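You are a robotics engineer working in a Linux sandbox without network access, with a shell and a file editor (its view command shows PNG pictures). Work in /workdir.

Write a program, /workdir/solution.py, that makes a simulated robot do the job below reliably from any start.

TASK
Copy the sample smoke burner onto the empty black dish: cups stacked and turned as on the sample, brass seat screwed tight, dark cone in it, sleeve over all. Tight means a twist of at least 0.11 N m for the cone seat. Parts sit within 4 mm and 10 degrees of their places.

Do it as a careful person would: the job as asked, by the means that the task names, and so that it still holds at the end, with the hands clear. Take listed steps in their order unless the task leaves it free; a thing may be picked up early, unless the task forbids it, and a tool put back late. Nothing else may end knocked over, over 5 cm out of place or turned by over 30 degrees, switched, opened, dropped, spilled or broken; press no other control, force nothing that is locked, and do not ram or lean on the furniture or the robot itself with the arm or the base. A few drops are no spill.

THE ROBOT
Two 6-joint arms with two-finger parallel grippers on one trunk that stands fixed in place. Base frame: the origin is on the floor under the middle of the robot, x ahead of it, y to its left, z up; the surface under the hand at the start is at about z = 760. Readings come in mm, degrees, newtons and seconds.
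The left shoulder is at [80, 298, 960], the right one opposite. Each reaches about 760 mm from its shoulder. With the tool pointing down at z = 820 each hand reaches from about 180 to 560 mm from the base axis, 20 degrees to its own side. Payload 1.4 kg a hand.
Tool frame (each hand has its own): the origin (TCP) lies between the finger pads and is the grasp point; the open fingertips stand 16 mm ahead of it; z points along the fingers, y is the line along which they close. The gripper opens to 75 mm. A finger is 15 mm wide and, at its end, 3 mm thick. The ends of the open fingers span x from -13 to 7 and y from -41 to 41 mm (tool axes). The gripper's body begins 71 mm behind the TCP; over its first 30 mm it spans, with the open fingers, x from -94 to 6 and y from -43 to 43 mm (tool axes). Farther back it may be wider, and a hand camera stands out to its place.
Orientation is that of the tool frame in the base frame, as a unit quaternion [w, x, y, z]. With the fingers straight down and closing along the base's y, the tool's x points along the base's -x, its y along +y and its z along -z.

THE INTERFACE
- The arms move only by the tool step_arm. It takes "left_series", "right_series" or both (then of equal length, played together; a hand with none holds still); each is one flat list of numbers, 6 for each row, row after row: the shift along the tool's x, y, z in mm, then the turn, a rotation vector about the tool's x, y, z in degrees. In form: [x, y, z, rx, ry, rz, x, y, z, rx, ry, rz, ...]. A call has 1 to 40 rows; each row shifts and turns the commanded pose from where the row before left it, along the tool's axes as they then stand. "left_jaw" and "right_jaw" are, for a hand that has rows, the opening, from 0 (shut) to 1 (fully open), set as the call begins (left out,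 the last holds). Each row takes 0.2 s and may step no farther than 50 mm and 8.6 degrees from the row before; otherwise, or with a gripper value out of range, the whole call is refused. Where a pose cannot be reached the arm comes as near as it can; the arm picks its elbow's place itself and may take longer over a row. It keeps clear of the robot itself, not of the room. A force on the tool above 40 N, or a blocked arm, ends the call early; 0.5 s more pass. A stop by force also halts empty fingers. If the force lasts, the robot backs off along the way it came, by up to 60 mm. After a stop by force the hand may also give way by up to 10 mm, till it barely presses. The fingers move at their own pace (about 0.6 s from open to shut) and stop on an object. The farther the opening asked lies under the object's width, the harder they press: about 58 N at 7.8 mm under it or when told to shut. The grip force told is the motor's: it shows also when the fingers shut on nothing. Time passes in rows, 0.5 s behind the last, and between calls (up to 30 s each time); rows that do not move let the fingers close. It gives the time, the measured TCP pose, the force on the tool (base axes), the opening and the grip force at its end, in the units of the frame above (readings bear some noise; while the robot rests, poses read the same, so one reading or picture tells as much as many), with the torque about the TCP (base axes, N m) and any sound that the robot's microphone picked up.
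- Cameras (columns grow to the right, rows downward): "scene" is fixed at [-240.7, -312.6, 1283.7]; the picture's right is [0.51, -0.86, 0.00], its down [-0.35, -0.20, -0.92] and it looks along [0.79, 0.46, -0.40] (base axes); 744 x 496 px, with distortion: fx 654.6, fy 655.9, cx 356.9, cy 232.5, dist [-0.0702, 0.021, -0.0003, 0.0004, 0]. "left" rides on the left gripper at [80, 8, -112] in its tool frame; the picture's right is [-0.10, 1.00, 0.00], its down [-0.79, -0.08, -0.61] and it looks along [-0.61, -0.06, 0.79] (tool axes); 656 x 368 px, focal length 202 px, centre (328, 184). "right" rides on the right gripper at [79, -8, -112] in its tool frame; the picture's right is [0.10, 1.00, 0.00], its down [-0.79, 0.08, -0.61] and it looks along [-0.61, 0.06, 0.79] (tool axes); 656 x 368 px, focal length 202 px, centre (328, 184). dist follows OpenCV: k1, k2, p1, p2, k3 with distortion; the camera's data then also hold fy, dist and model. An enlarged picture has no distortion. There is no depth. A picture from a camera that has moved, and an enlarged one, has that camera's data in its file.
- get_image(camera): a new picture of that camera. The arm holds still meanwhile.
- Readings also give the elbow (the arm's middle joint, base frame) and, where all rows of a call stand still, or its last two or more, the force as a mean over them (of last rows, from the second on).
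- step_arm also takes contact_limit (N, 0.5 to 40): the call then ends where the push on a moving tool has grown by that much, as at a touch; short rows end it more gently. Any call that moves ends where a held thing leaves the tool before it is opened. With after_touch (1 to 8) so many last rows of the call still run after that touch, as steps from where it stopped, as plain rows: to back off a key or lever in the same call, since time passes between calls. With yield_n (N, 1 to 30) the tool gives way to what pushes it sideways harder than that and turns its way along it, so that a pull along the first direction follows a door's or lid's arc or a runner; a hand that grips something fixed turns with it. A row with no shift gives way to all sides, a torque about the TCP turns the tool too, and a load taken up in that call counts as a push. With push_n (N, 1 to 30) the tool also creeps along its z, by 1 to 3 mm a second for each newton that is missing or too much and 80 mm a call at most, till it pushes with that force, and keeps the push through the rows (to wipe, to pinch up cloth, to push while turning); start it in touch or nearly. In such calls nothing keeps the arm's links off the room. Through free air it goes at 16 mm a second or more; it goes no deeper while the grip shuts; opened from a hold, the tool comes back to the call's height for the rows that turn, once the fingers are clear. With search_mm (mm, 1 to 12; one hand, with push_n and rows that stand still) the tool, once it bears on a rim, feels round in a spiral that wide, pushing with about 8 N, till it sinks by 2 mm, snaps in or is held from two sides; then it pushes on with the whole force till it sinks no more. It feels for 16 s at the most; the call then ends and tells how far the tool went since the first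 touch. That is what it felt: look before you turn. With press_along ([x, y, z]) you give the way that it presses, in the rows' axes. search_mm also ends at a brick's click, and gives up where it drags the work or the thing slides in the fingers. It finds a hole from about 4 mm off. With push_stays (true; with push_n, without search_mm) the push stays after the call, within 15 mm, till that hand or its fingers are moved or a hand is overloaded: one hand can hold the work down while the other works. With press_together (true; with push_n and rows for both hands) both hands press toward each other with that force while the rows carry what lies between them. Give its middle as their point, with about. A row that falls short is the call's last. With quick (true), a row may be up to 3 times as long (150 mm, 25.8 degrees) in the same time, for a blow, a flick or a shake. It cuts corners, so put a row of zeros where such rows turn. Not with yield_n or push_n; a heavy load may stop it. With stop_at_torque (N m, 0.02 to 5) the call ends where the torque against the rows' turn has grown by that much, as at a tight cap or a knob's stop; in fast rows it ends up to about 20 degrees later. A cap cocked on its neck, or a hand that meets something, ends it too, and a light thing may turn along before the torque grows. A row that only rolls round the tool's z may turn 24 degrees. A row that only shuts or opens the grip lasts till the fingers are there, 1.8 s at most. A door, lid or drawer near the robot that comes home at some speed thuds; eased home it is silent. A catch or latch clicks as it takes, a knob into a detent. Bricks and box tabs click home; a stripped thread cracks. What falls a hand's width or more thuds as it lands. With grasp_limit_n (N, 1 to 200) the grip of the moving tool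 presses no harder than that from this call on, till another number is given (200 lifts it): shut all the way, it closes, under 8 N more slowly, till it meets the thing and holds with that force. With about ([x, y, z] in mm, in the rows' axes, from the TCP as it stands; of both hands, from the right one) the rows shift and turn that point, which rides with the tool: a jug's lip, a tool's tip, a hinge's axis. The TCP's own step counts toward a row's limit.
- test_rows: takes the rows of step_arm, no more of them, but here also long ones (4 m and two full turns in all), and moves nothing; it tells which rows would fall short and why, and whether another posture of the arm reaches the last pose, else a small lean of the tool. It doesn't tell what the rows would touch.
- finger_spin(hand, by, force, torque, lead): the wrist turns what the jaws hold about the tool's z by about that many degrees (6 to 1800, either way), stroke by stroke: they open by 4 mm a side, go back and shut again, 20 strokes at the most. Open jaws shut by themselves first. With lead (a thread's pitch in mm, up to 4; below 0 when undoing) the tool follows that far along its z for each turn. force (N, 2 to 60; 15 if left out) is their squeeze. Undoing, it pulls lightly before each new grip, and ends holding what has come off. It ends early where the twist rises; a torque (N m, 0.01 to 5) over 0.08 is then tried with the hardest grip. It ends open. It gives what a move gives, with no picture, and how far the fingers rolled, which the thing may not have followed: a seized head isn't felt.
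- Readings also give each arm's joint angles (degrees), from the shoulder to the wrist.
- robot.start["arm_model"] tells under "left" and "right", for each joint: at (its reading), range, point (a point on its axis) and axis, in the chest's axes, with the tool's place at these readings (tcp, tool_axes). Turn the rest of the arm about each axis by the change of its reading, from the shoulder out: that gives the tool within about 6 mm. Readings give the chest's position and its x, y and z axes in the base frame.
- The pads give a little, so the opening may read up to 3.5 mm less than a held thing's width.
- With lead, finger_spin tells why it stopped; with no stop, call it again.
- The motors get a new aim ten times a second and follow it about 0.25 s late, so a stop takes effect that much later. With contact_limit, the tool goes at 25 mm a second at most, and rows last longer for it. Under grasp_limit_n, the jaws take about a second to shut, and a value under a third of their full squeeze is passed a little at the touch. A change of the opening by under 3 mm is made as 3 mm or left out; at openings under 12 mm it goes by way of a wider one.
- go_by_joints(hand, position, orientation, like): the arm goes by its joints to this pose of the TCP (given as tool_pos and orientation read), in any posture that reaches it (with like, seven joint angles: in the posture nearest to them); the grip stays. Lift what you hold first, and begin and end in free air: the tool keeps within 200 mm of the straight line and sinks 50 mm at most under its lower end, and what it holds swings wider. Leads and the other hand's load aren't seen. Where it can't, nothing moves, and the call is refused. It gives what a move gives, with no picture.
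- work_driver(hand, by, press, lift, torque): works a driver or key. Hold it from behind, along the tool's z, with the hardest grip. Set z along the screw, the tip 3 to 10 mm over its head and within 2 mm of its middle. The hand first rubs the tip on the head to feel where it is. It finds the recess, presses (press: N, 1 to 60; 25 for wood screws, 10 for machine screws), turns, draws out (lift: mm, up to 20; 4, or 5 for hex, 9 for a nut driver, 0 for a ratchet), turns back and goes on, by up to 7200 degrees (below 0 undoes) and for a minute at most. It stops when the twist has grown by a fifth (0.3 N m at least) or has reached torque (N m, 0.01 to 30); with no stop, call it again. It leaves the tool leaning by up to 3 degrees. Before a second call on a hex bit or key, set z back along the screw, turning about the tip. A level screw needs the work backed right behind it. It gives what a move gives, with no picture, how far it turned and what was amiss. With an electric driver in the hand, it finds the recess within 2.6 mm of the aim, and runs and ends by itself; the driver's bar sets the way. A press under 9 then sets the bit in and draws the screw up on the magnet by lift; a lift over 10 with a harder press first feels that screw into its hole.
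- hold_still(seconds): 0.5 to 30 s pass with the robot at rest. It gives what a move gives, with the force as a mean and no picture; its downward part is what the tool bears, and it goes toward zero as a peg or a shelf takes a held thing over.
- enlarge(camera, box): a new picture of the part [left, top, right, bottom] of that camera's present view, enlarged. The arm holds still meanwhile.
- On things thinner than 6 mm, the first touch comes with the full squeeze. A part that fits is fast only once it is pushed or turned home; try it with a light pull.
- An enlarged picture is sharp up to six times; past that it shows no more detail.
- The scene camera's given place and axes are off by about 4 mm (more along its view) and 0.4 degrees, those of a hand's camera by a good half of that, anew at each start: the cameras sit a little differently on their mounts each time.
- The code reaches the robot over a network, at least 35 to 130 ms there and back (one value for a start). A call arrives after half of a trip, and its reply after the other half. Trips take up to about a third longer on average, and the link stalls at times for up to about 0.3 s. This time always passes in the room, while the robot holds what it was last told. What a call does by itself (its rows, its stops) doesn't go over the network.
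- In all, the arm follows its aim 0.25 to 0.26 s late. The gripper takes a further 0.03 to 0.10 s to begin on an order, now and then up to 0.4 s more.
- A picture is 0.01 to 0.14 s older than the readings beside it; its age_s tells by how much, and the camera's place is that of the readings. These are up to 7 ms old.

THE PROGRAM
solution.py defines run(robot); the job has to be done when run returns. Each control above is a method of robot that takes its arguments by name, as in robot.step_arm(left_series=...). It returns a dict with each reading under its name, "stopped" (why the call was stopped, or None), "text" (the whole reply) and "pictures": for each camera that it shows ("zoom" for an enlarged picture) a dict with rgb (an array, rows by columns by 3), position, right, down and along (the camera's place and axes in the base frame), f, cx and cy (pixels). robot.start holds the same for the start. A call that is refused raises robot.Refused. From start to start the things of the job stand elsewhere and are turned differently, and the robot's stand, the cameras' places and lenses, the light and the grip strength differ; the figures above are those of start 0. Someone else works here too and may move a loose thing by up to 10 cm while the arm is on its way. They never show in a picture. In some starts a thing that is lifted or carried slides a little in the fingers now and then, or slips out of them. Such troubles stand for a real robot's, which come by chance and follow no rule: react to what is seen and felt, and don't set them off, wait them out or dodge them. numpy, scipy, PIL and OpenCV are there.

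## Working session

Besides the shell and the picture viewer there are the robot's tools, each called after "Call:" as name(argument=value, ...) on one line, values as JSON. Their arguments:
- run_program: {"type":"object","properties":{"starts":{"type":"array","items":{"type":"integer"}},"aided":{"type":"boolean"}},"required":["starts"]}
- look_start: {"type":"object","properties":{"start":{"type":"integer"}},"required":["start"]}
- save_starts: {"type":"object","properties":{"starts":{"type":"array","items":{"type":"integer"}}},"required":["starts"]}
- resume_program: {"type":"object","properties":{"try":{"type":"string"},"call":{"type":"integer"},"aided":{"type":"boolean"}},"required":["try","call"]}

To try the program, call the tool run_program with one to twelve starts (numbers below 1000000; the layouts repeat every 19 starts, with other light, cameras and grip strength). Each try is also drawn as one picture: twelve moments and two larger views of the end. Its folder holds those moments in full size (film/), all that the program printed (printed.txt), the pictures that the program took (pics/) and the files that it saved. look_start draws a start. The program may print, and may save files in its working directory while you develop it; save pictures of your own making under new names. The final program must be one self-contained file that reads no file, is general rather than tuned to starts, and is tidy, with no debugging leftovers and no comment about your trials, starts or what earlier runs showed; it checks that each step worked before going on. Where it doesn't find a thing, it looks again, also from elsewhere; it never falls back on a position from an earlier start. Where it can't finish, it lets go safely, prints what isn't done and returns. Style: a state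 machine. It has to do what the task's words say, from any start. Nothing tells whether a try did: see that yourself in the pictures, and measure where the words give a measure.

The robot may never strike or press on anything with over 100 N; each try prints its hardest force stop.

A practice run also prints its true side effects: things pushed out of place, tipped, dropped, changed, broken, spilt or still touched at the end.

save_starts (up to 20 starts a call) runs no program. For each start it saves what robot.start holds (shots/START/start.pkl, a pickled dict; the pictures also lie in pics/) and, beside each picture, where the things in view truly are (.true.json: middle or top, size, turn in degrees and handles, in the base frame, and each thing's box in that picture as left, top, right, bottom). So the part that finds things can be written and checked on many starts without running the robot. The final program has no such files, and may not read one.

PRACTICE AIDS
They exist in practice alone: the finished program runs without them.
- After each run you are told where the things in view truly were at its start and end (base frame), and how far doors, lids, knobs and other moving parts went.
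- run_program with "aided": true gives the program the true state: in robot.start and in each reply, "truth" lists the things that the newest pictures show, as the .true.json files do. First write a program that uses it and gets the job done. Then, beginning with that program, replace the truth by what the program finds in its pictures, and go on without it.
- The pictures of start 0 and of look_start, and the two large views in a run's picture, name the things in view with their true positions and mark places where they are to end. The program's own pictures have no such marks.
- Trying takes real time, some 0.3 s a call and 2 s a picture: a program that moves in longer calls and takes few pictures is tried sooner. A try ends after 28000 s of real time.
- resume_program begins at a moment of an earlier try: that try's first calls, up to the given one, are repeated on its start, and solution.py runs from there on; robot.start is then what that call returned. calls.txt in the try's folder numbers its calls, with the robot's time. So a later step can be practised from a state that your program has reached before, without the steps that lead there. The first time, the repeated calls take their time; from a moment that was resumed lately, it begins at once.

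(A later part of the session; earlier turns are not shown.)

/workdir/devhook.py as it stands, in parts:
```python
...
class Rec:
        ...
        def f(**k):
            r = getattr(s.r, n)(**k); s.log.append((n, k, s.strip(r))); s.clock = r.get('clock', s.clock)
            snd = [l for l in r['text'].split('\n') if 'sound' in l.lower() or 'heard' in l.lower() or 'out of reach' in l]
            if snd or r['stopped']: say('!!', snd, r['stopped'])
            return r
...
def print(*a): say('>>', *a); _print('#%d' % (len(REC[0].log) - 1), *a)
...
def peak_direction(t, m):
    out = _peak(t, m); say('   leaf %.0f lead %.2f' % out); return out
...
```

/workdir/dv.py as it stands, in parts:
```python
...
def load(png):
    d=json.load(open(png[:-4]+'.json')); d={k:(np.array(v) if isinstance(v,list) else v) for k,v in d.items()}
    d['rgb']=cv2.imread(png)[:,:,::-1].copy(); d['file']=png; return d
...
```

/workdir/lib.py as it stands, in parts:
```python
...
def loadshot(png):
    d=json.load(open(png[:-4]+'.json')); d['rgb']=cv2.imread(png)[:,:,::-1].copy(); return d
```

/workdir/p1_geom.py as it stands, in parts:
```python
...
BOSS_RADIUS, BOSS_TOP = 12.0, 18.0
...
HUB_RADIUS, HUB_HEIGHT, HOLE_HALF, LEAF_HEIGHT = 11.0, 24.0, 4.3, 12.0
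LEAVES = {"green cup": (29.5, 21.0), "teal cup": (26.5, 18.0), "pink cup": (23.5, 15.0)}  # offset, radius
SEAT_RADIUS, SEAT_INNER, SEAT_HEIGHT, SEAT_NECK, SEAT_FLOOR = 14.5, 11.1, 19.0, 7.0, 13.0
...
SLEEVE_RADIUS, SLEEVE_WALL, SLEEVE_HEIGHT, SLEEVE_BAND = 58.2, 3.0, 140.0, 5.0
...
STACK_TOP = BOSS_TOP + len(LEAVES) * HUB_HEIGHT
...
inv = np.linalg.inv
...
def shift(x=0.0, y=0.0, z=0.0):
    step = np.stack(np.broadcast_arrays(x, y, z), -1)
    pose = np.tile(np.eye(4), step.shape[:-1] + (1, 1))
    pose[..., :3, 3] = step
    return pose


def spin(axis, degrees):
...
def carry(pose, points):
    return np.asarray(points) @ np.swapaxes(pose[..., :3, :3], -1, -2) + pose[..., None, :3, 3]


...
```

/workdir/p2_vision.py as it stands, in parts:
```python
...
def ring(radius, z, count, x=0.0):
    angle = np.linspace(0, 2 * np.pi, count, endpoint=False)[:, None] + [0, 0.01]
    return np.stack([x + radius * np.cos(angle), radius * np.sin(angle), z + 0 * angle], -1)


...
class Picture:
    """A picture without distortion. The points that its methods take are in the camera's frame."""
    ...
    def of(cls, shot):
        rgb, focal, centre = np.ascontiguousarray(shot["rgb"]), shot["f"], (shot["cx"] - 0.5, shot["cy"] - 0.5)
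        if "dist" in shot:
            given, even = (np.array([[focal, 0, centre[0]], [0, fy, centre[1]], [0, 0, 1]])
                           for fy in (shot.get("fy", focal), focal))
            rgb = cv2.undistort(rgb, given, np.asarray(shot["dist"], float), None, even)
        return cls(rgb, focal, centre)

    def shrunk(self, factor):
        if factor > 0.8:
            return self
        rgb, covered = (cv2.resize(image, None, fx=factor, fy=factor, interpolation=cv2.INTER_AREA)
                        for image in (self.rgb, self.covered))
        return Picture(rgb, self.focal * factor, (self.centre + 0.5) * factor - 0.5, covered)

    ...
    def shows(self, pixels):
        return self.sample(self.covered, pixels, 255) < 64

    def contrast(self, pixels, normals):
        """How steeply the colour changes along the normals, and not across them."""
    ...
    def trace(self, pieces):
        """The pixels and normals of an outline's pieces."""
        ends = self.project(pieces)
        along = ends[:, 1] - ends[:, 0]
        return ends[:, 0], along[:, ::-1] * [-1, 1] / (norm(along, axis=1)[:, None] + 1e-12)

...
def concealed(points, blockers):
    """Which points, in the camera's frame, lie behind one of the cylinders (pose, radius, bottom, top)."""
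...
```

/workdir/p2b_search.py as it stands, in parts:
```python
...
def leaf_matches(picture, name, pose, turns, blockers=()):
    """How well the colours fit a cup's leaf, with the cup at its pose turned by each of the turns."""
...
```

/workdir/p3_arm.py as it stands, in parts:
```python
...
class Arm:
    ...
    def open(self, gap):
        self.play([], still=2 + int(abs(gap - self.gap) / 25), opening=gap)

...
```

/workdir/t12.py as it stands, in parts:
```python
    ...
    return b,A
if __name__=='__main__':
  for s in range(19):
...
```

```bash
cd /workdir && cut -c1-170 runs/011_start0/trace.txt | head -120
```

```text
#0 == begin t 0
#4 == survey t 6
#8 cand dish [(486, 78), (380, 198), (408, 272), (610, 416)]
#9 l dish OK sup 0.87 n207 col 0.63 d [-0.9 -0.2  6.5 -1.5] at [485.1  77.8 766.5] h -2 lean 1.4 
#10 cand sample [(482, 258), (364, 190)]
#11 l sample OK sup 0.89 n94 col 0.49 d [ 2.5  1.6 -2.2 -0.0] at [484.5 259.6 783.8] h -0 lean 0.3 
#11 cand sleeve []
#11 cand green cup [(370, 52), (352, 22), (368, 20)]
#12 l green cup OK sup 0.95 n82 col 1.00 d [ 1.4  0.7 -1.8 -8.1] at [371.4  52.7 758.2] h -8 lean 0.5 
#12    leaf -86 lead 0.68
#12 cand teal cup [(370, 210), (338, 214)]
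#13 l teal cup OK sup 0.99 n82 col 1.00 d [ 1.0 -0.1 -1.1 -1.7] at [371.0 209.9 758.9] h -2 lean 0.2 
#13    leaf 177 lead 0.69
#13 cand pink cup [(370, 112), (422, -288), (642, -74), (424, -432)]
#14 l pink cup OK sup 0.95 n82 col 0.99 d [0.5 0.5 0.1 4.9] at [370.5 112.5 760.1] h 5 lean 0.2 
#14    leaf -179 lead 0.86
#14 cand seat [(366, -44), (428, 220), (444, 330), (648, -126)]
#15 l seat OK sup 0.87 n110 col 1.00 d [-3.0  2.3 -0.4 -0.0] at [363.0 -41.7 759.6] h -0 lean 0.2 
#15 cand cone [(356, 292), (452, 324), (266, 184), (244, -468)]
#16 l cone OK sup 0.92 n39 col 1.00 d [1.6 1.5 0.3 0.0] at [357.6 293.5 760.3] h 0 lean 0.3 
#18 l dish OK sup 0.91 n215 col 0.71 d [-1.4  2.0  0.1 -0.9] at [481.7  85.8 760.1] h -3 lean 0.5 
#19 l sample OK sup 0.91 n81 col 0.31 d [-1.3  0.2 -1.7  0.0] at [478.9 264.5 784.3] h 2 lean 0.5 
#20 l green cup OK sup 0.98 n82 col 0.92 d [ 0.8 -1.0 -0.7 -0.8] at [371.5  53.9 759.3] h -97 lean 0.1 
#20    leaf 3 lead 0.72
#21 l teal cup OK sup 0.95 n82 col 0.68 d [ 0.7  0.8 -0.9  0.6] at [367.7 211.2 759.1] h -180 lean 0.3 
#21    leaf 2 lead 0.58
#22 l pink cup OK sup 0.98 n82 col 1.00 d [ 0.5  0.7 -0.4  0.1] at [369.9 113.7 759.6] h -174 lean 0.1 
#22    leaf 0 lead 0.85
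#23 cand sleeve [(504, -60)]
#24 l sleeve OK sup 0.81 n166 col 0.79 d [ 4.9 -1.3 -3.6 -0.1] at [508.9 -61.3 756.4] h -0 lean 0.1 
#26 l dish OK sup 0.92 n213 col 0.72 d [1.9 2.5 0.7 0.7] at [483.9  91.8 760.7] h -1 lean 0.1 
#27 l sample OK sup 0.78 n112 col 0.53 d [ 0.4 -0.0 -2.1 -0.0] at [475.8 267.4 783.9] h 1 lean 0.2 
#28 l sleeve NO sup 0.82 n50 col 0.00 d [-1.7  2.4 -0.7  0.0] at [503.2 -56.5 759.3] h -0 lean 0.3 
#29 l green cup OK sup 0.94 n82 col 1.00 d [-1.0  1.4 -2.6 -0.4] at [368.3  58.1 757.4] h -98 lean 0.1 
#29    leaf 1 lead 0.85
#30 l teal cup OK sup 0.95 n82 col 1.00 d [-0.2 -1.4 -1.2 -0.2] at [364.3 215.7 758.8] h 180 lean 0.2 
#30    leaf 4 lead 0.59
#31 l pink cup OK sup 0.99 n82 col 1.00 d [-0.9 -1.5 -0.9 -0.1] at [366.7 118.3 759.1] h -174 lean 0.2 
#31    leaf 5 lead 0.66
#34 l dish NO sup 0.96 n93 col 0.00 d [-1.1  1.5 -1.4  0.7] at [478.1  93.2 758.6] h -0 lean 0.5 
#35 l sample NO sup 0.88 n74 col 0.24 d [-1.6  1.5 -1.0 -0.0] at [473.7 268.7 785.0] h 1 lean 0.4 
#36 l sleeve OK sup 0.89 n152 col 0.91 d [-0.4  0.8 -6.3  0.0] at [504.0 -57.8 753.7] h -0 lean 0.3 
#37 l green cup OK sup 0.95 n82 col 1.00 d [-0.9 -1.0 -2.5 -0.4] at [366.2  57.7 757.5] h -99 lean 0.2 
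#37    leaf 3 lead 0.81
#38 l teal cup OK sup 0.93 n82 col 1.00 d [ 0.7 -0.7 -1.3 -0.2] at [363.5 214.8 758.7] h 179 lean 0.1 
#38    leaf 4 lead 0.58
#39 l pink cup OK sup 0.99 n82 col 1.00 d [ 0.4 -0.7 -1.2  0.1] at [365.4 117.3 758.8] h -174 lean 0.0 
#39    leaf 4 lead 0.68
#44 cand dish [(638, -436), (634, -466), (614, -408), (246, 74)]
#45 r dish NO sup 0.32 n216 col 0.23 d [19.8 14.6 15.7  2.7] at [ 658.1 -421.8  775.7] h 1 lean 2.4 
#46 r dish NO sup 0.30 n215 col 0.22 d [ 15.0 -11.1   8.3   1.9] at [ 648.8 -477.4  768.3] h 1 lean 3.2 
#48 cand dish [(484, 80), (192, -342), (226, -380), (226, -342)]
#49 r dish OK sup 0.90 n215 col 0.72 d [-1.7  2.3 -1.5 -2.7] at [482.4  82.3 758.5] h -4 lean 2.2 
#50 r sample OK sup 0.83 n78 col 0.38 d [-3.2  0.4 -2.0  0.0] at [472.9 268.6 784.0] h 1 lean 0.3 
#51 r sleeve OK sup 0.80 n116 col 0.74 d [ 3.4  0.3 -3.3 -0.0] at [509.0 -56.9 756.7] h -0 lean 0.3 
#52 r green cup OK sup 0.99 n82 col 0.92 d [1.8 0.4 0.1 0.1] at [369.0  58.6 760.1] h -98 lean 0.2 
#52    leaf 5 lead 0.72
#53 r pink cup OK sup 0.99 n69 col 0.75 d [-0.1  1.9  0.1  0.2] at [367.8 118.6 760.1] h -173 lean 0.3 
#53    leaf 52 lead 0.09
#56 r dish OK sup 0.91 n160 col 0.57 d [ 0.4 -1.1 -3.5 -0.8] at [480.6  92.6 756.5] h -3 lean 1.0 
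#57 r sleeve OK sup 0.84 n107 col 0.63 d [-1.0 -1.5 -2.2 -0.0] at [508.1 -55.0 757.8] h -0 lean 0.1 
#60 r dish OK sup 0.90 n214 col 0.68 d [-1.4 -0.0 -2.1  0.6] at [479.7  95.0 757.9] h -1 lean 0.6 
#61 r sample OK sup 0.83 n93 col 0.42 d [-0.1 -1.1 -3.0 -0.0] at [473.3 271.0 783.0] h 1 lean 0.4 
#62 r sleeve OK sup 0.92 n74 col 0.51 d [ 0.7  0.8 -4.4 -0.0] at [509.3 -53.8 755.6] h -0 lean 0.3 
#63 r green cup OK sup 0.98 n82 col 0.60 d [ 1.5 -0.4 -1.6  0.1] at [369.3  58.5 758.4] h -97 lean 0.2 
#63    leaf 2 lead 0.58
#64 r teal cup OK sup 0.96 n82 col 0.60 d [ 2.0  4.6 -1.2  0.2] at [362.6 214.6 758.8] h -180 lean 0.2 
#64    leaf -17 lead 0.34
#65 r pink cup OK sup 0.95 n82 col 0.61 d [ 0.4  2.0 -0.7  0.0] at [367.3 117.2 759.3] h -173 lean 0.2 
#65    leaf -3 lead 0.59
#66 == read_sample t 49
#69 l sample OK sup 0.87 n152 col 0.51 d [ 2.7 -2.7 -0.3  0.0] at [476.2 268.4 785.7] h 1 lean 0.3 
#70    leaf -87 lead 0.45
#70    leaf 168 lead 0.39
#70    leaf 48 lead 0.32
#72 l sample OK sup 0.88 n146 col 0.48 d [-1.4  2.9 -0.8 -0.1] at [474.7 271.3 785.2] h 1 lean 0.1 
#73    leaf -94 lead 0.56
#73    leaf 170 lead 0.56
#73    leaf 74 lead 0.27
#75 l sample OK sup 0.80 n156 col 0.59 d [-0.7  0.6 -2.9  0.1] at [474.0 271.9 783.1] h 1 lean 0.2 
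#76    leaf -94 lead 0.51
#76    leaf 170 lead 0.64
#76    leaf 69 lead 0.25
#78 l sample OK sup 0.81 n134 col 0.45 d [ 3.1 -1.3  0.9  0.0] at [477.1 270.7 786.9] h 1 lean 0.4 
#79    leaf -93 lead 0.47
#79    leaf 171 lead 0.50
#79    leaf 72 lead 0.35
#81 l sample OK sup 0.68 n134 col 0.49 d [-1.5 -0.1  1.0  0.0] at [475.6 270.6 787.0] h 1 lean 0.2 
#82    leaf -95 lead 0.49
#82    leaf 172 lead 0.51
#82    leaf 77 lead 0.39
#84 l sample OK sup 0.89 n135 col 0.48 d [ 0.5  1.4 -0.4  0.0] at [476.1 272.0 785.6] h 1 lean 0.1 
#85    leaf -95 lead 0.50
#85    leaf 172 lead 0.54
#85    leaf 71 lead 0.34
#85 >> read_sample: cannot make out the sample's cups
#85 == recover t 78
#87 == read_sample t 80
#89 l sample OK sup 0.83 n148 col 0.53 d [ 0.2 -1.4 -0.2  0.0] at [476.4 270.6 785.8] h 1 lean 0.3 
#90    leaf -88 lead 0.48
#90    leaf 167 lead 0.40
#90    leaf 55 lead 0.34
#92 l sample OK sup 0.80 n141 col 0.55 d [-1.9  0.7 -0.6 -0.0] at [474.5 271.3 785.4] h 1 lean 0.1 
#93    leaf -94 lead 0.58
#93    leaf 170 lead 0.57
#93    leaf 77 lead 0.34
#95 l sample OK sup 0.81 n159 col 0.59 d [-0.4  0.9 -2.9  0.0] at [474.0 272.1 783.1] h 1 lean 0.1 
#96    leaf -94 lead 0.53
#96    leaf 169 lead 0.64
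#96    leaf 70 lead 0.27
#98 l sample OK sup 0.86 n133 col 0.45 d [ 2.9 -1.4  1.0  0.0] at [477.0 270.8 787.0] h 1 lean 0.4 
#99    leaf -94 lead 0.48
#99    leaf 170 lead 0.51
#99    leaf 73 lead 0.35
#101 l sample OK sup 0.70 n137 col 0.47 d [-1.4  0.1  1.1  0.0] at [475.5 270.9 787.1] h 1 lean 0.2 
#102    leaf -96 lead 0.50
#102    leaf 172 lead 0.51
#102    leaf 79 lead 0.40
#104 l sample OK sup 0.90 n136 col 0.47 d [ 0.9  0.7 -0.3  0.0] at [476.4 271.6 785.7] h 1 lean 0.1 
#105    leaf -95 lead 0.51
```

```bash
cd /workdir && sed -n '150,260p' runs/011_start0/trace.txt | cut -c1-170; ls runs/011_start0/pics | sed -n '120,150p' | tr '\n' ' '
```

```text
#125 >> read_sample: cannot make out the sample's cups
#125 == recover t 131
#127 == read_sample t 133
#129 l sample OK sup 0.87 n147 col 0.54 d [-0.2 -1.5  0.0  0.1] at [476.1 270.5 786.0] h 1 lean 0.3 
#130    leaf -87 lead 0.48
#130    leaf 168 lead 0.41
#130    leaf 55 lead 0.34
#132 l sample OK sup 0.74 n140 col 0.54 d [-1.5  1.0 -0.4 -0.0] at [474.6 271.4 785.6] h 1 lean 0.2 
#133    leaf -94 lead 0.57
#133    leaf 171 lead 0.57
#133    leaf 77 lead 0.31
#133 == fetch t 140
#133 grip green cup left tilt 20
#135 l green cup OK sup 0.93 n82 col 1.00 d [-1.7 -2.0  0.9 -0.7] at [367.5  60.5 760.9] h -98 lean 0.5 
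#135    leaf 4 lead 0.69
#137 l settled [ 0.6 -0.3  0.4  0.3 -0.0  0.3] F [-0.2  0.0  1.5]
#138 l green cup OK sup 0.93 n82 col 1.00 d [-1.0  0.7  0.9  0.1] at [369.1  61.1 760.9] h -98 lean 0.5 
#138    leaf 4 lead 0.71
#139 l settled [ 0.5 -0.5 -0.3  0.2  0.3  0.1] F [-1.3  0.3  0.7]
#141 l shut 20.8
#143 l green cup OK sup 0.94 n52 col 0.91 d [ 0.2 -0.4  0.4  0.6] at [364.5  63.1 781.2] h -97 lean 0.6 held
#143 == stack_cup t 152
#145 l green cup OK sup 0.94 n52 col 0.99 d [-0.5  0.0  0.5  0.2] at [479.8  96.3 876.0] h -91 lean 0.3 held
#147 l dish OK sup 0.94 n294 col 0.69 d [1.4 1.3 2.8 0.4] at [482.3  96.4 762.8] h -1 lean 0.3 
#153 l settled [ 0.4  0.6  0.8  0.1 -0.0 -0.1] F [ 8.7 -5.2 -0.6]
#154 l green cup OK sup 0.98 n52 col 0.94 d [ 0.1 -0.1 -0.0 -0.1] at [481.2  96.3 864.3] h -91 lean 0.2 held
#156 l dish OK sup 0.96 n271 col 0.63 d [-0.4 -0.3  1.5  0.5] at [480.7  95.5 761.5] h -0 lean 0.3 
#158 sink False [-0.1 -0.1 63.4  0.5 -0.1 -0.2] F [ 0.0 -0.3  1.1]
#159 >> stack_cup: the green cup does not slide down the post
#159 == recover t 168
#161 l green cup OK sup 1.00 n52 col 1.00 d [-0.4  0.2  0.1  0.0] at [480.6  96.0 865.8] h -90 lean 0.4 held
#162 == stack_cup t 170
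#163 l green cup OK sup 0.98 n52 col 0.97 d [ 0.1 -0.0  0.2  0.1] at [480.6  95.9 866.0] h -90 lean 0.4 held
#165 l dish OK sup 0.96 n277 col 0.61 d [ 0.0 -0.8  1.1 -0.3] at [480.8  94.5 761.1] h -0 lean 0.2 
#171 l settled [ 0.3 -0.3  0.4  0.1 -0.2  0.1] F [ 1.1 -1.2 -0.2]
#172 l green cup OK sup 0.98 n52 col 0.95 d [ 0.0  0.2 -0.0  0.1] at [481.1  94.2 864.2] h -91 lean 0.3 held
#174 l dish OK sup 0.96 n269 col 0.68 d [-0.4 -0.4  0.5 -0.1] at [480.6  94.1 760.5] h -1 lean 0.2 
#175 sink False [-0.1  0.0 79.0  0.4  0.0 -0.2] F [-1.0 -0.7  0.3]
#176 >> stack_cup: the green cup does not slide down the post
#176 == give_up t 180
#176 >> not done: green cup, teal cup, pink cup, seat, cone, sleeve
#176 design [('green cup', np.float64(-98.77116714197554)), ('teal cup', np.float64(171.22883285802448)), ('pink cup', np.float64(81.22883285802446))] models [array([ 0.4
085_zoom.png 086_zoom.json 086_zoom.png 088_zoom.json 088_zoom.png 089_zoom.json 089_zoom.png 092_zoom.json 092_zoom.png 093_zoom.json 093_zoom.png 095_zoom.json 095_zoom.png 096_zoom.json 096_zoom.png 101_zoom.json 101_zoom.png 102_zoom.json 102_zoom.png 105_zoom.json 105_zoom.png 106_zoom.json 106_zoom.png 108_zoom.json 108_zoom.png 109_zoom.json 109_zoom.png 112_zoom.json 112_zoom.png 113_zoom.json 113_zoom.png 
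```

```bash
cd /workdir && ls runs/011_start0/pics | grep png | tr '\n' ' '; cat runs/011_start0/calls.txt | sed -n '66,88p' | cut -c1-150
```

```text
000_left.png 000_right.png 000_scene.png 009_zoom.png 010_left.png 011_zoom.png 012_left.png 013_zoom.png 014_zoom.png 015_zoom.png 016_zoom.png 017_zoom.png 018_zoom.png 021_zoom.png 022_zoom.png 023_zoom.png 024_zoom.png 025_zoom.png 026_left.png 027_zoom.png 030_zoom.png 031_zoom.png 032_zoom.png 033_zoom.png 034_zoom.png 035_zoom.png 036_left.png 038_zoom.png 039_zoom.png 040_zoom.png 041_zoom.png 043_zoom.png 044_zoom.png 045_left.png 049_zoom.png 050_right.png 051_zoom.png 052_zoom.png 054_right.png 055_zoom.png 056_zoom.png 057_zoom.png 058_zoom.png 059_zoom.png 060_right.png 063_zoom.png 064_zoom.png 065_right.png 068_zoom.png 069_zoom.png 070_zoom.png 071_zoom.png 072_zoom.png 073_zoom.png 074_right.png 078_zoom.png 079_zoom.png 081_zoom.png 082_zoom.png 085_zoom.png 086_zoom.png 088_zoom.png 089_zoom.png 092_zoom.png 093_zoom.png 095_zoom.png 096_zoom.png 101_zoom.png 102_zoom.png 105_zoom.png 106_zoom.png 108_zoom.png 109_zoom.png 112_zoom.png 113_zoom.png 116_zoom.png 117_zoom.png 119_zoom.png 120_zoom.png 125_zoom.png 126_zoom.png 129_zoom.png 130_zoom.png 132_zoom.png 133_zoom.png 136_zoom.png 137_zoom.png 139_zoom.png 140_zoom.png 143_zoom.png 144_zoom.png 148_zoom.png 149_zoom.png 152_zoom.png 153_zoom.png 155_zoom.png 158_zoom.png 164_zoom.png 166_zoom.png 167_zoom.png 169_zoom.png 176_zoom.png 177_zoom.png 178_zoom.png 184_zoom.png 186_zoom.png 187_zoom.png 188_zoom.png 196_zoom.png 197_zoom.png 198_zoom.png 66 50.4 s get_image
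67 52.6 s step_arm
68 56.2 s step_arm
69 56.3 s enlarge
70 56.5 s enlarge
71 60.7 s step_arm
72 60.8 s enlarge
73 60.9 s enlarge
74 63.6 s step_arm
75 63.6 s enlarge
76 63.8 s enlarge
77 67.6 s step_arm
78 67.7 s enlarge
79 67.8 s enlarge
80 73.7 s step_arm
81 73.8 s enlarge
82 73.9 s enlarge
83 77.5 s step_arm
84 77.6 s enlarge
85 77.8 s enlarge
86 78.8 s step_arm
87 79.8 s step_arm
88 82.8 s step_arm
```

```bash
cd /workdir && cat > pc.py <<'E'
#!/usr/bin/env python3
# pc.py RUN cols scale call... (f<call> for fit overlay) -> v/m.png
import sys, glob, pickle, cv2, numpy as np
def picfiles(run):
    log = pickle.load(open(f'{run}/log.pkl','rb'))
    files = [f for f in sorted(glob.glob(f'{run}/pics/*.png'), key=lambda f:int(f.split('/')[-1].split('_')[0])) if not f.split('/')[-1].startswith('000_')]
    calls = [i for i,(n,k,r) in enumerate(log) if n in ('enlarge','get_image')]
    return dict(zip(calls, files)), log
if __name__ == '__main__':
    run = glob.glob('runs/'+sys.argv[1]+'*')[0] if not sys.argv[1].startswith('runs') else sys.argv[1]
    cols, sc = int(sys.argv[2]), float(sys.argv[3]); m, _ = picfiles(run); ims = []
    for a in sys.argv[4:]:
        im = cv2.imread(f'{run}/fit_{int(a[1:]):03d}.jpg' if a[0]=='f' else m[int(a)])
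        im = cv2.resize(im, (int(656*sc), int(368*sc)), interpolation=cv2.INTER_AREA); cv2.putText(im, a, (4,16), 0, .55, (0,255,255), 2); ims.append(im)
    while len(ims) % cols: ims.append(0*ims[0])
    cv2.imwrite('v/m.png', np.vstack([np.hstack(ims[i:i+cols]) for i in range(0,len(ims),cols)])); print('ok')
E
rm -f v/m.png; python3 pc.py 011_start0 2 1 70 73 76 79 82 85
```

```text
ok
```

View /workdir/v/m.png

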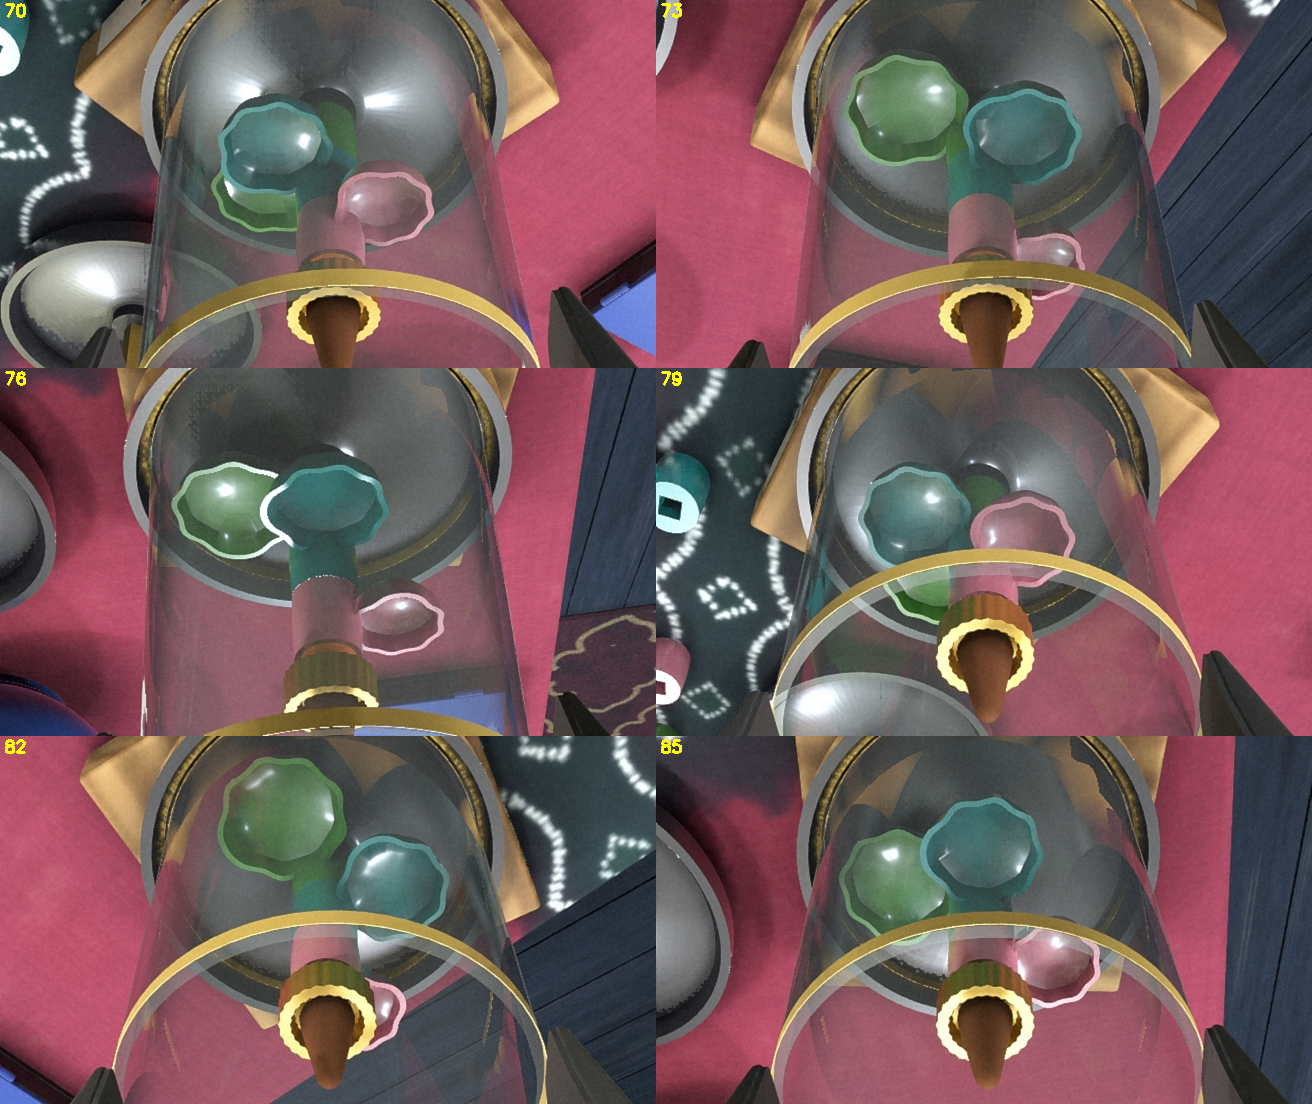

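```bash
cd /workdir && cat t9.py | head -30; python3 t9.py runs/011_start0 143 176 left 2>&1 | cut -c1-200
```

```text
from lib import *
import sys
L=pickle.load(open('runs/%s/log.pkl'%sys.argv[1],'rb')); h=sys.argv[4] if len(sys.argv)>4 else 'left'
for i in range(int(sys.argv[2]),min(len(L),int(sys.argv[3]))):
    n,k,r=L[i]
    if n!='step_arm': print(i,n); continue
    if h+'_series' not in k: print(i,'other'); continue
    T=rd(r,h); rows=np.reshape(k[h+'_series'],(-1,6)); M=np.eye(4)
    for row in rows: M=M@from_step(row)
    print(i,len(rows),{a:b for a,b in k.items() if 'series' not in a and 'along' not in a},'cmd',(T[:3,:3]@M[:3,3]).round(1),'pos',T[:3,3],'yaw %.1f'%heading(T@FINGERS_DOWN),'F',r[h+'_ft_force'],'gap',r[h+'_finger_gap'],r['clock'],[x for x in r if ' ' in x and 'joint' not in x and 'chest' not in x])
Traceback (most recent call last):
  File "/workdir/t9.py", line 3, in <module>
    L=pickle.load(open('runs/%s/log.pkl'%sys.argv[1],'rb')); h=sys.argv[4] if len(sys.argv)>4 else 'left'
                  ~~~~^^^^^^^^^^^^^^^^^^^^^^^^^^^^^^^^^^^^
FileNotFoundError: [Errno 2] No such file or directory: 'runs/runs/011_start0/log.pkl'
```

```bash
cd /workdir && python3 t9.py 011_start0 143 176 left 2>&1 | grep -v enlarge| cut -c1-200
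```

```text
144 13 {} cmd [107.5  45.8  92. ] pos [481.9  88.6 908.9] yaw -33.3 F [0.3, 0.1, 0.2] gap 20.8 155.7 []
148 3 {} cmd [ 2.3  0.5 -9.2] pos [483.4  88.6 899.7] yaw -33.2 F [4.7, -2.0, 1.1] gap 20.8 157.4 []
149 1 {} cmd [0.8 0.7 0.2] pos [484.4  89.7 899.4] yaw -33.1 F [-1.8, 1.3, -0.3] gap 20.8 158.2 []
150 1 {} cmd [-0.1 -0.3  0.5] pos [485.   88.2 900.2] yaw -32.9 F [-7.3, 3.2, -2.5] gap 20.8 159.0 []
151 1 {} cmd [-0.6  1.  -0.2] pos [484.5  89.1 898.6] yaw -32.8 F [1.7, -1.5, 1.5] gap 20.8 159.8 []
152 1 {} cmd [-0.1  0.2  1.2] pos [484.1  89.2 898.5] yaw -32.8 F [-0.5, -0.2, -0.4] gap 20.8 160.6 []
153 1 {} cmd [0.2 0.1 1.3] pos [484.6  89.9 899. ] yaw -32.9 F [8.7, -5.2, -0.6] gap 20.8 161.4 []
157 5 {} cmd [  0.2  -0.3 -10.1] pos [484.6  89.5 891.2] yaw -32.6 F [1.1, -0.6, 0.8] gap 20.8 163.5 []
158 8 {} cmd [ -0.3  -0.7 -18.1] pos [483.9  89.  877.5] yaw -32.6 F [0.0, -0.3, 1.1] gap 20.8 165.7 []
159 10 {} cmd [-0.2  0.2 32.5] pos [483.6  89.3 901.1] yaw -32.5 F [0.5, -0.9, -1.3] gap 20.8 168.3 []
160 2 {} cmd [0. 0. 0.] pos [483.6  89.3 901. ] yaw -32.5 F [0.3, -0.3, -0.8] gap 20.8 169.3 ['left_mean force', 'right_mean force']
162 other
166 1 {} cmd [ 0.2 -1.2 -0.9] pos [484.3  89.  902.3] yaw -32.5 F [0.1, 1.0, -0.9] gap 20.8 171.9 []
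167 1 {} cmd [-0.3 -0.7 -1.8] pos [483.9  87.5 900.8] yaw -32.5 F [0.1, 0.1, -1.7] gap 20.8 172.7 []
168 1 {} cmd [ 0.1  0.7 -0.4] pos [484.7  88.3 900.2] yaw -32.4 F [1.4, -0.2, 0.1] gap 20.8 173.5 []
169 1 {} cmd [-0.6 -0.   0.1] pos [483.1  87.9 900.8] yaw -32.5 F [5.1, -3.1, 0.8] gap 20.8 174.3 []
170 1 {} cmd [ 0.8  0.3 -0.4] pos [484.4  89.7 900.3] yaw -32.2 F [-0.4, 0.4, 0.3] gap 20.8 175.1 []
171 1 {} cmd [-0.4 -1.3  0. ] pos [483.8  88.1 899.8] yaw -32.8 F [1.1, -1.2, -0.2] gap 20.8 175.9 []
175 5 {} cmd [ -0.1  -0.3 -11.8] pos [483.6  87.9 893. ] yaw -32.9 F [-1.0, -0.7, 0.3] gap 20.8 178.0 []
```

```bash
cd /workdir && cat lib.py | head -40; cat > t13.py <<'E'
from lib import *
import sys, json
from pc import picfiles
def leaf_edges(picture, name, pose, turns, blockers=(), dr=0, dz=0, pxmm=1.5):
    offset, radius = LEAVES[name]
    small = picture.shrunk(pxmm * pose[2,3] / picture.focal)
    pieces = carry(pose @ spin(Z, turns), ring(radius+dr, LEAF_HEIGHT+dz, 30, offset).reshape(-1,3)).reshape(-1,2,3)
    pixels, normals = small.trace(pieces)
    shown = small.shows(pixels) & ~concealed(pieces[:,0], [(pose, HUB_RADIUS + 1, 0, HUB_HEIGHT), *blockers])
    s = small.contrast(pixels[:,None], normals)[:,0]
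    s = (s/(s+6)*shown).reshape(len(turns),-1); shown = shown.reshape(len(turns),-1)
    return s.sum(1)/np.maximum(shown.sum(1), 15)
ALL=np.arange(0,360,5.)
for run in sys.argv[1:]:
    m, log = picfiles('runs/'+run); FITS,_ = pickle.load(open(f'runs/{run}/fits.pkl','rb'))
    tr = open(f'runs/{run}/trace.txt').read().split('\n'); c0 = int([l for l in tr if '== read_sample' in l][0].split()[0][1:])
    for call, hand, name, ok, sup, col, cam, pose, load in [f for f in FITS if f[2]=='sample' and f[0]>c0][:6]:
        shot = loadshot(m[call+1]); p = Picture.of(shot)
        seen = inv(cam) @ shift(*(cam@pose)[:3,3])
        column = [(seen, HUB_RADIUS + 1, 0, STACK_TOP), (seen, SEAT_RADIUS + 1, STACK_TOP, SLEEVE_HEIGHT)]
        out=[]
        for lv, n in enumerate(LEAVES):
            P = seen @ shift(z=BOSS_TOP+24*lv)
            c = leaf_matches(p, n, P, ALL, column)
            e = leaf_edges(p, n, P, ALL, column, dr=0, dz=0)
            e2 = leaf_edges(p, n, P, ALL, column, dr=-.7, dz=0, pxmm=1.0)
            out.append('%5.0f %.2f |%5.0f %.2f |%5.0f %.2f |%5.0f %.2f ||' % (*peak_direction(ALL,c), *peak_direction(ALL,e-e.min()), *peak_direction(ALL,e2-e2.min()), *peak_direction(ALL,c*e2**2*4)))
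        print(call, *out)
E
python3 t13.py 011_start0 011_start1
```

```text
import pickle, numpy as np
np.set_printoptions(precision=2, suppress=True, linewidth=170)
for f in ('p1_geom.py','p2_vision.py','p2b_search.py','p3_arm.py'): exec(open('/workdir/'+f).read())
def rd(r,h):
    w,x,y,z=r[h+'_orientation']; T=shift(*r[h+'_tool_pos']); T[:3,:3]=Rotation.from_quat([x,y,z,w]).as_matrix(); return T
def jac(base,q):
    T=forward(base,q); D=forward(base,q+np.eye(6)*.01)
    return np.c_[(D[:,:3,3]-T[:3,3])/np.radians(.01)/1000, Rotation.from_matrix(D[:,:3,:3]@T[:3,:3].T).as_rotvec()/np.radians(.01)].T
import json,glob
def truth(s):
    d={}
    for f in glob.glob('/workdir/shots/%d/pics/*.true.json'%s):
        j=json.load(open(f)); j=j['things'] if isinstance(j,dict) else j
        for t in j:
            if 'size' in t: d[t['name'],tuple(t['centre'])]=t
    return list(d.values())
NAMES = {'dish': 'burner dish', 'green cup': 'large leaf cup', 'teal cup': 'medium leaf cup', 'pink cup': 'small leaf cup', 'seat': 'cone seat', 'cone': 'backflow cone', 'sleeve': 'wind sleeve', 'sample': 'sample burner'}
def truepose(t):
    T = shift(*t['centre'][:2], t['foot_top_z'][0]) @ spin(Z, t['yaw'])
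    if 'cup' in t['name']: T = T @ shift(-(t['size'][0] / 2 - 11.4))
    if 'sample' in t['name']: T = T @ shift(z=26)
    return T
def trueat(s):
    T={t['name']:t for t in truth(s)}
    return {n:truepose(T[k]) for n,k in NAMES.items() if k in T}
def loadshot(png):
    d=json.load(open(png[:-4]+'.json')); d['rgb']=cv2.imread(png)[:,:,::-1].copy(); return d
69   -87 0.45 |  -31 0.04 |  -22 0.04 | -103 0.61 ||   168 0.39 |  179 0.26 |  180 0.20 |  164 0.75 ||    48 0.32 |   84 0.29 |   84 0.27 |   85 1.19 ||
72   -99 0.62 | -106 0.33 | -106 0.33 | -106 1.63 ||   173 0.62 |  171 0.23 |  168 0.17 |  172 1.03 ||    84 0.09 |   87 0.21 |   88 0.26 |   89 0.82 ||
75   -93 0.41 |  -96 0.31 |  -95 0.18 | -106 0.92 ||   168 0.70 |  170 0.11 |  174 0.09 |  169 0.99 ||    58 0.00 |   86 0.55 |   87 0.51 |   89 2.20 ||
78   -90 0.38 | -160 0.15 | -155 0.14 |  -93 0.36 ||   180 0.33 |  174 0.14 |  174 0.07 |  163 0.75 ||    81 0.26 |   65 0.07 | -163 0.02 |   83 0.56 ||
81  -102 0.78 | -103 0.14 | -102 0.05 | -102 1.07 ||   178 0.46 |  161 0.08 |  158 0.04 |  175 1.02 ||    87 0.34 |  -43 0.01 |  115 0.02 |   88 0.72 ||
84   -91 0.53 | -104 0.24 | -105 0.19 | -104 0.89 ||   170 0.68 |   47 0.12 |   49 0.07 |  168 0.98 ||    56 0.45 |   84 0.14 |   85 0.14 |   84 1.79 ||
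69   -82 0.31 | -135 0.05 |  -38 0.01 |  -92 0.16 ||  -178 0.38 |  180 0.39 |  180 0.31 |  179 1.01 ||    83 0.23 |   99 0.34 |   99 0.24 |   97 1.54 ||
72   -72 0.50 |  -89 0.33 |  -89 0.27 |  -89 1.07 ||  -173 0.80 | -173 0.12 | -172 0.12 | -173 1.19 ||    88 0.13 |  100 0.25 |  102 0.29 |  105 1.25 ||
75   -71 0.43 |  -86 0.34 |  -82 0.29 |  -90 0.72 ||  -177 0.77 | -173 0.08 | -168 0.03 | -177 0.98 ||   -85 0.01 |  103 0.52 |  102 0.47 |  105 2.11 ||
78   -80 0.34 |  -50 0.00 |  -40 0.04 |  -83 0.18 ||  -177 0.35 | -180 0.41 | -179 0.35 | -180 1.04 ||    87 0.35 |   97 0.35 |   99 0.28 |   97 1.62 ||
81   -74 0.53 |  -89 0.23 |  -88 0.24 |  -88 1.20 ||  -171 0.76 | -172 0.26 | -177 0.22 | -172 1.24 ||   -21 0.06 |  102 0.28 |  103 0.33 |  103 0.90 ||
84   -67 0.37 |  -84 0.29 |  -81 0.23 |  -88 0.82 ||   177 0.65 |   45 0.21 |   46 0.22 | -178 1.06 ||    82 0.30 |  101 0.44 |  100 0.42 |  102 2.24 ||
```

```bash
cd /workdir && cat > t14.py <<'E'
exec(open('t13.py').read().split('for run in')[0])
run='011_start0'
m, log = picfiles('runs/'+run); FITS,_ = pickle.load(open(f'runs/{run}/fits.pkl','rb'))
for n in LEAVES:
    fs=[f for f in FITS if f[2]==n and f[3] and f[8] is None]
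    res={}
    for call, hand, name, ok, sup, col, cam, pose, load in fs:
        p = Picture.of(loadshot(m[call])); d,_=peak_direction(ALL, leaf_matches(p,n,pose,ALL)); pose=pose@spin(Z,90*round(d/90))
        off,rad=LEAVES[n]
        for do in (-2,-1,0,1,2):
          LEAVES[n]=(off+do,rad)
          for dr in (-3,-2,-1,0,1):
            for dz in range(-6,7,1):
                res[do,dr,dz]=res.get((do,dr,dz),0)+leaf_edges(p,n,pose,np.array([0.]),dr=dr,dz=dz,pxmm=1.5)[0]/len(fs)
        LEAVES[n]=(off,rad)
    print(n, [(k,round(float(res[k]),2)) for k in sorted(res,key=res.get)[::-1][:6]])
E
python3 t14.py
```

```text
green cup [((-1, 0, -1), 0.77), ((-1, 0, 0), 0.76), ((0, 0, -1), 0.75), ((-2, 0, -1), 0.75), ((0, 0, 0), 0.74), ((-2, 0, 0), 0.74)]
teal cup [((-1, 0, -1), 0.83), ((-1, 0, -2), 0.82), ((-1, 0, 0), 0.8), ((0, 0, -1), 0.8), ((-1, 1, -1), 0.8), ((-1, 1, 0), 0.8)]
pink cup [((-1, 1, -1), 0.76), ((0, 1, 0), 0.76), ((-1, 1, 0), 0.76), ((0, 1, 1), 0.75), ((0, 0, -1), 0.75), ((0, 0, -2), 0.75)]
```

```bash
cd /workdir && cat > t14.py <<'E'
exec(open('t13.py').read().split('for run in')[0])
for n in LEAVES: LEAVES[n]=(LEAVES[n][0]-.7, LEAVES[n][1]+.3)
for run,yaw in (('011_start0',-103),('011_start1',-86)):
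    m, log = picfiles('runs/'+run); FITS,_ = pickle.load(open(f'runs/{run}/fits.pkl','rb'))
    fs=[f for f in FITS if f[2]=='sample' and f[0]>66][:6]
    for lv,n in enumerate(LEAVES):
        turns=np.arange(-20,21,2.); dzs=np.arange(-8,6); S=np.zeros((len(dzs),len(turns))); per=[]
        for call, hand, name, ok, sup, col, cam, pose, load in fs:
            p = Picture.of(loadshot(m[call+1])); seen = inv(cam) @ shift(*(cam@pose)[:3,3])
            column = [(seen, HUB_RADIUS + 1, 0, STACK_TOP), (seen, SEAT_RADIUS + 1, STACK_TOP, SLEEVE_HEIGHT)]
            s=np.array([leaf_edges(p,n,seen@shift(z=18+24*lv),yaw-90*lv+turns,column,dz=dz-1,pxmm=1.5) for dz in dzs]); S+=s
            i,j=np.unravel_index(s.argmax(),s.shape); per.append((int(dzs[i]),int(turns[j]),round(float(s.max()),2)))
        i,j=np.unravel_index(S.argmax(),S.shape); print(run,n,'dz',dzs[i],'turn',turns[j],round(S.max()/6,2),per)
E
python3 t14.py
```

```text
011_start0 green cup dz -3 turn 2.0 0.59 [(-4, 4, 0.53), (0, -2, 0.7), (-8, 14, 0.78), (5, 12, 0.53), (-3, 2, 0.65), (-1, 0, 0.6)]
011_start0 teal cup dz -2 turn 0.0 0.67 [(-5, 6, 0.68), (-2, 0, 0.65), (-2, 2, 0.72), (0, -2, 0.74), (-8, -6, 0.65), (-3, 0, 0.66)]
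011_start0 pink cup dz -2 turn 4.0 0.69 [(-3, 2, 0.76), (-2, 4, 0.67), (-5, -8, 0.82), (-6, 2, 0.64), (-2, 6, 0.66), (-7, -8, 0.79)]
011_start1 green cup dz -1 turn 0.0 0.58 [(-7, -16, 0.49), (-7, 8, 0.7), (-5, 6, 0.71), (-6, -20, 0.46), (-6, 6, 0.69), (-1, 2, 0.67)]
011_start1 teal cup dz -2 turn 2.0 0.7 [(-2, 2, 0.73), (-2, 0, 0.68), (-2, 0, 0.69), (-2, 2, 0.72), (-2, 2, 0.68), (-1, 0, 0.71)]
011_start1 pink cup dz -2 turn 0.0 0.73 [(-2, -4, 0.75), (0, 2, 0.67), (-8, -18, 0.82), (-2, -2, 0.74), (-2, 0, 0.71), (-7, -10, 0.83)]
```

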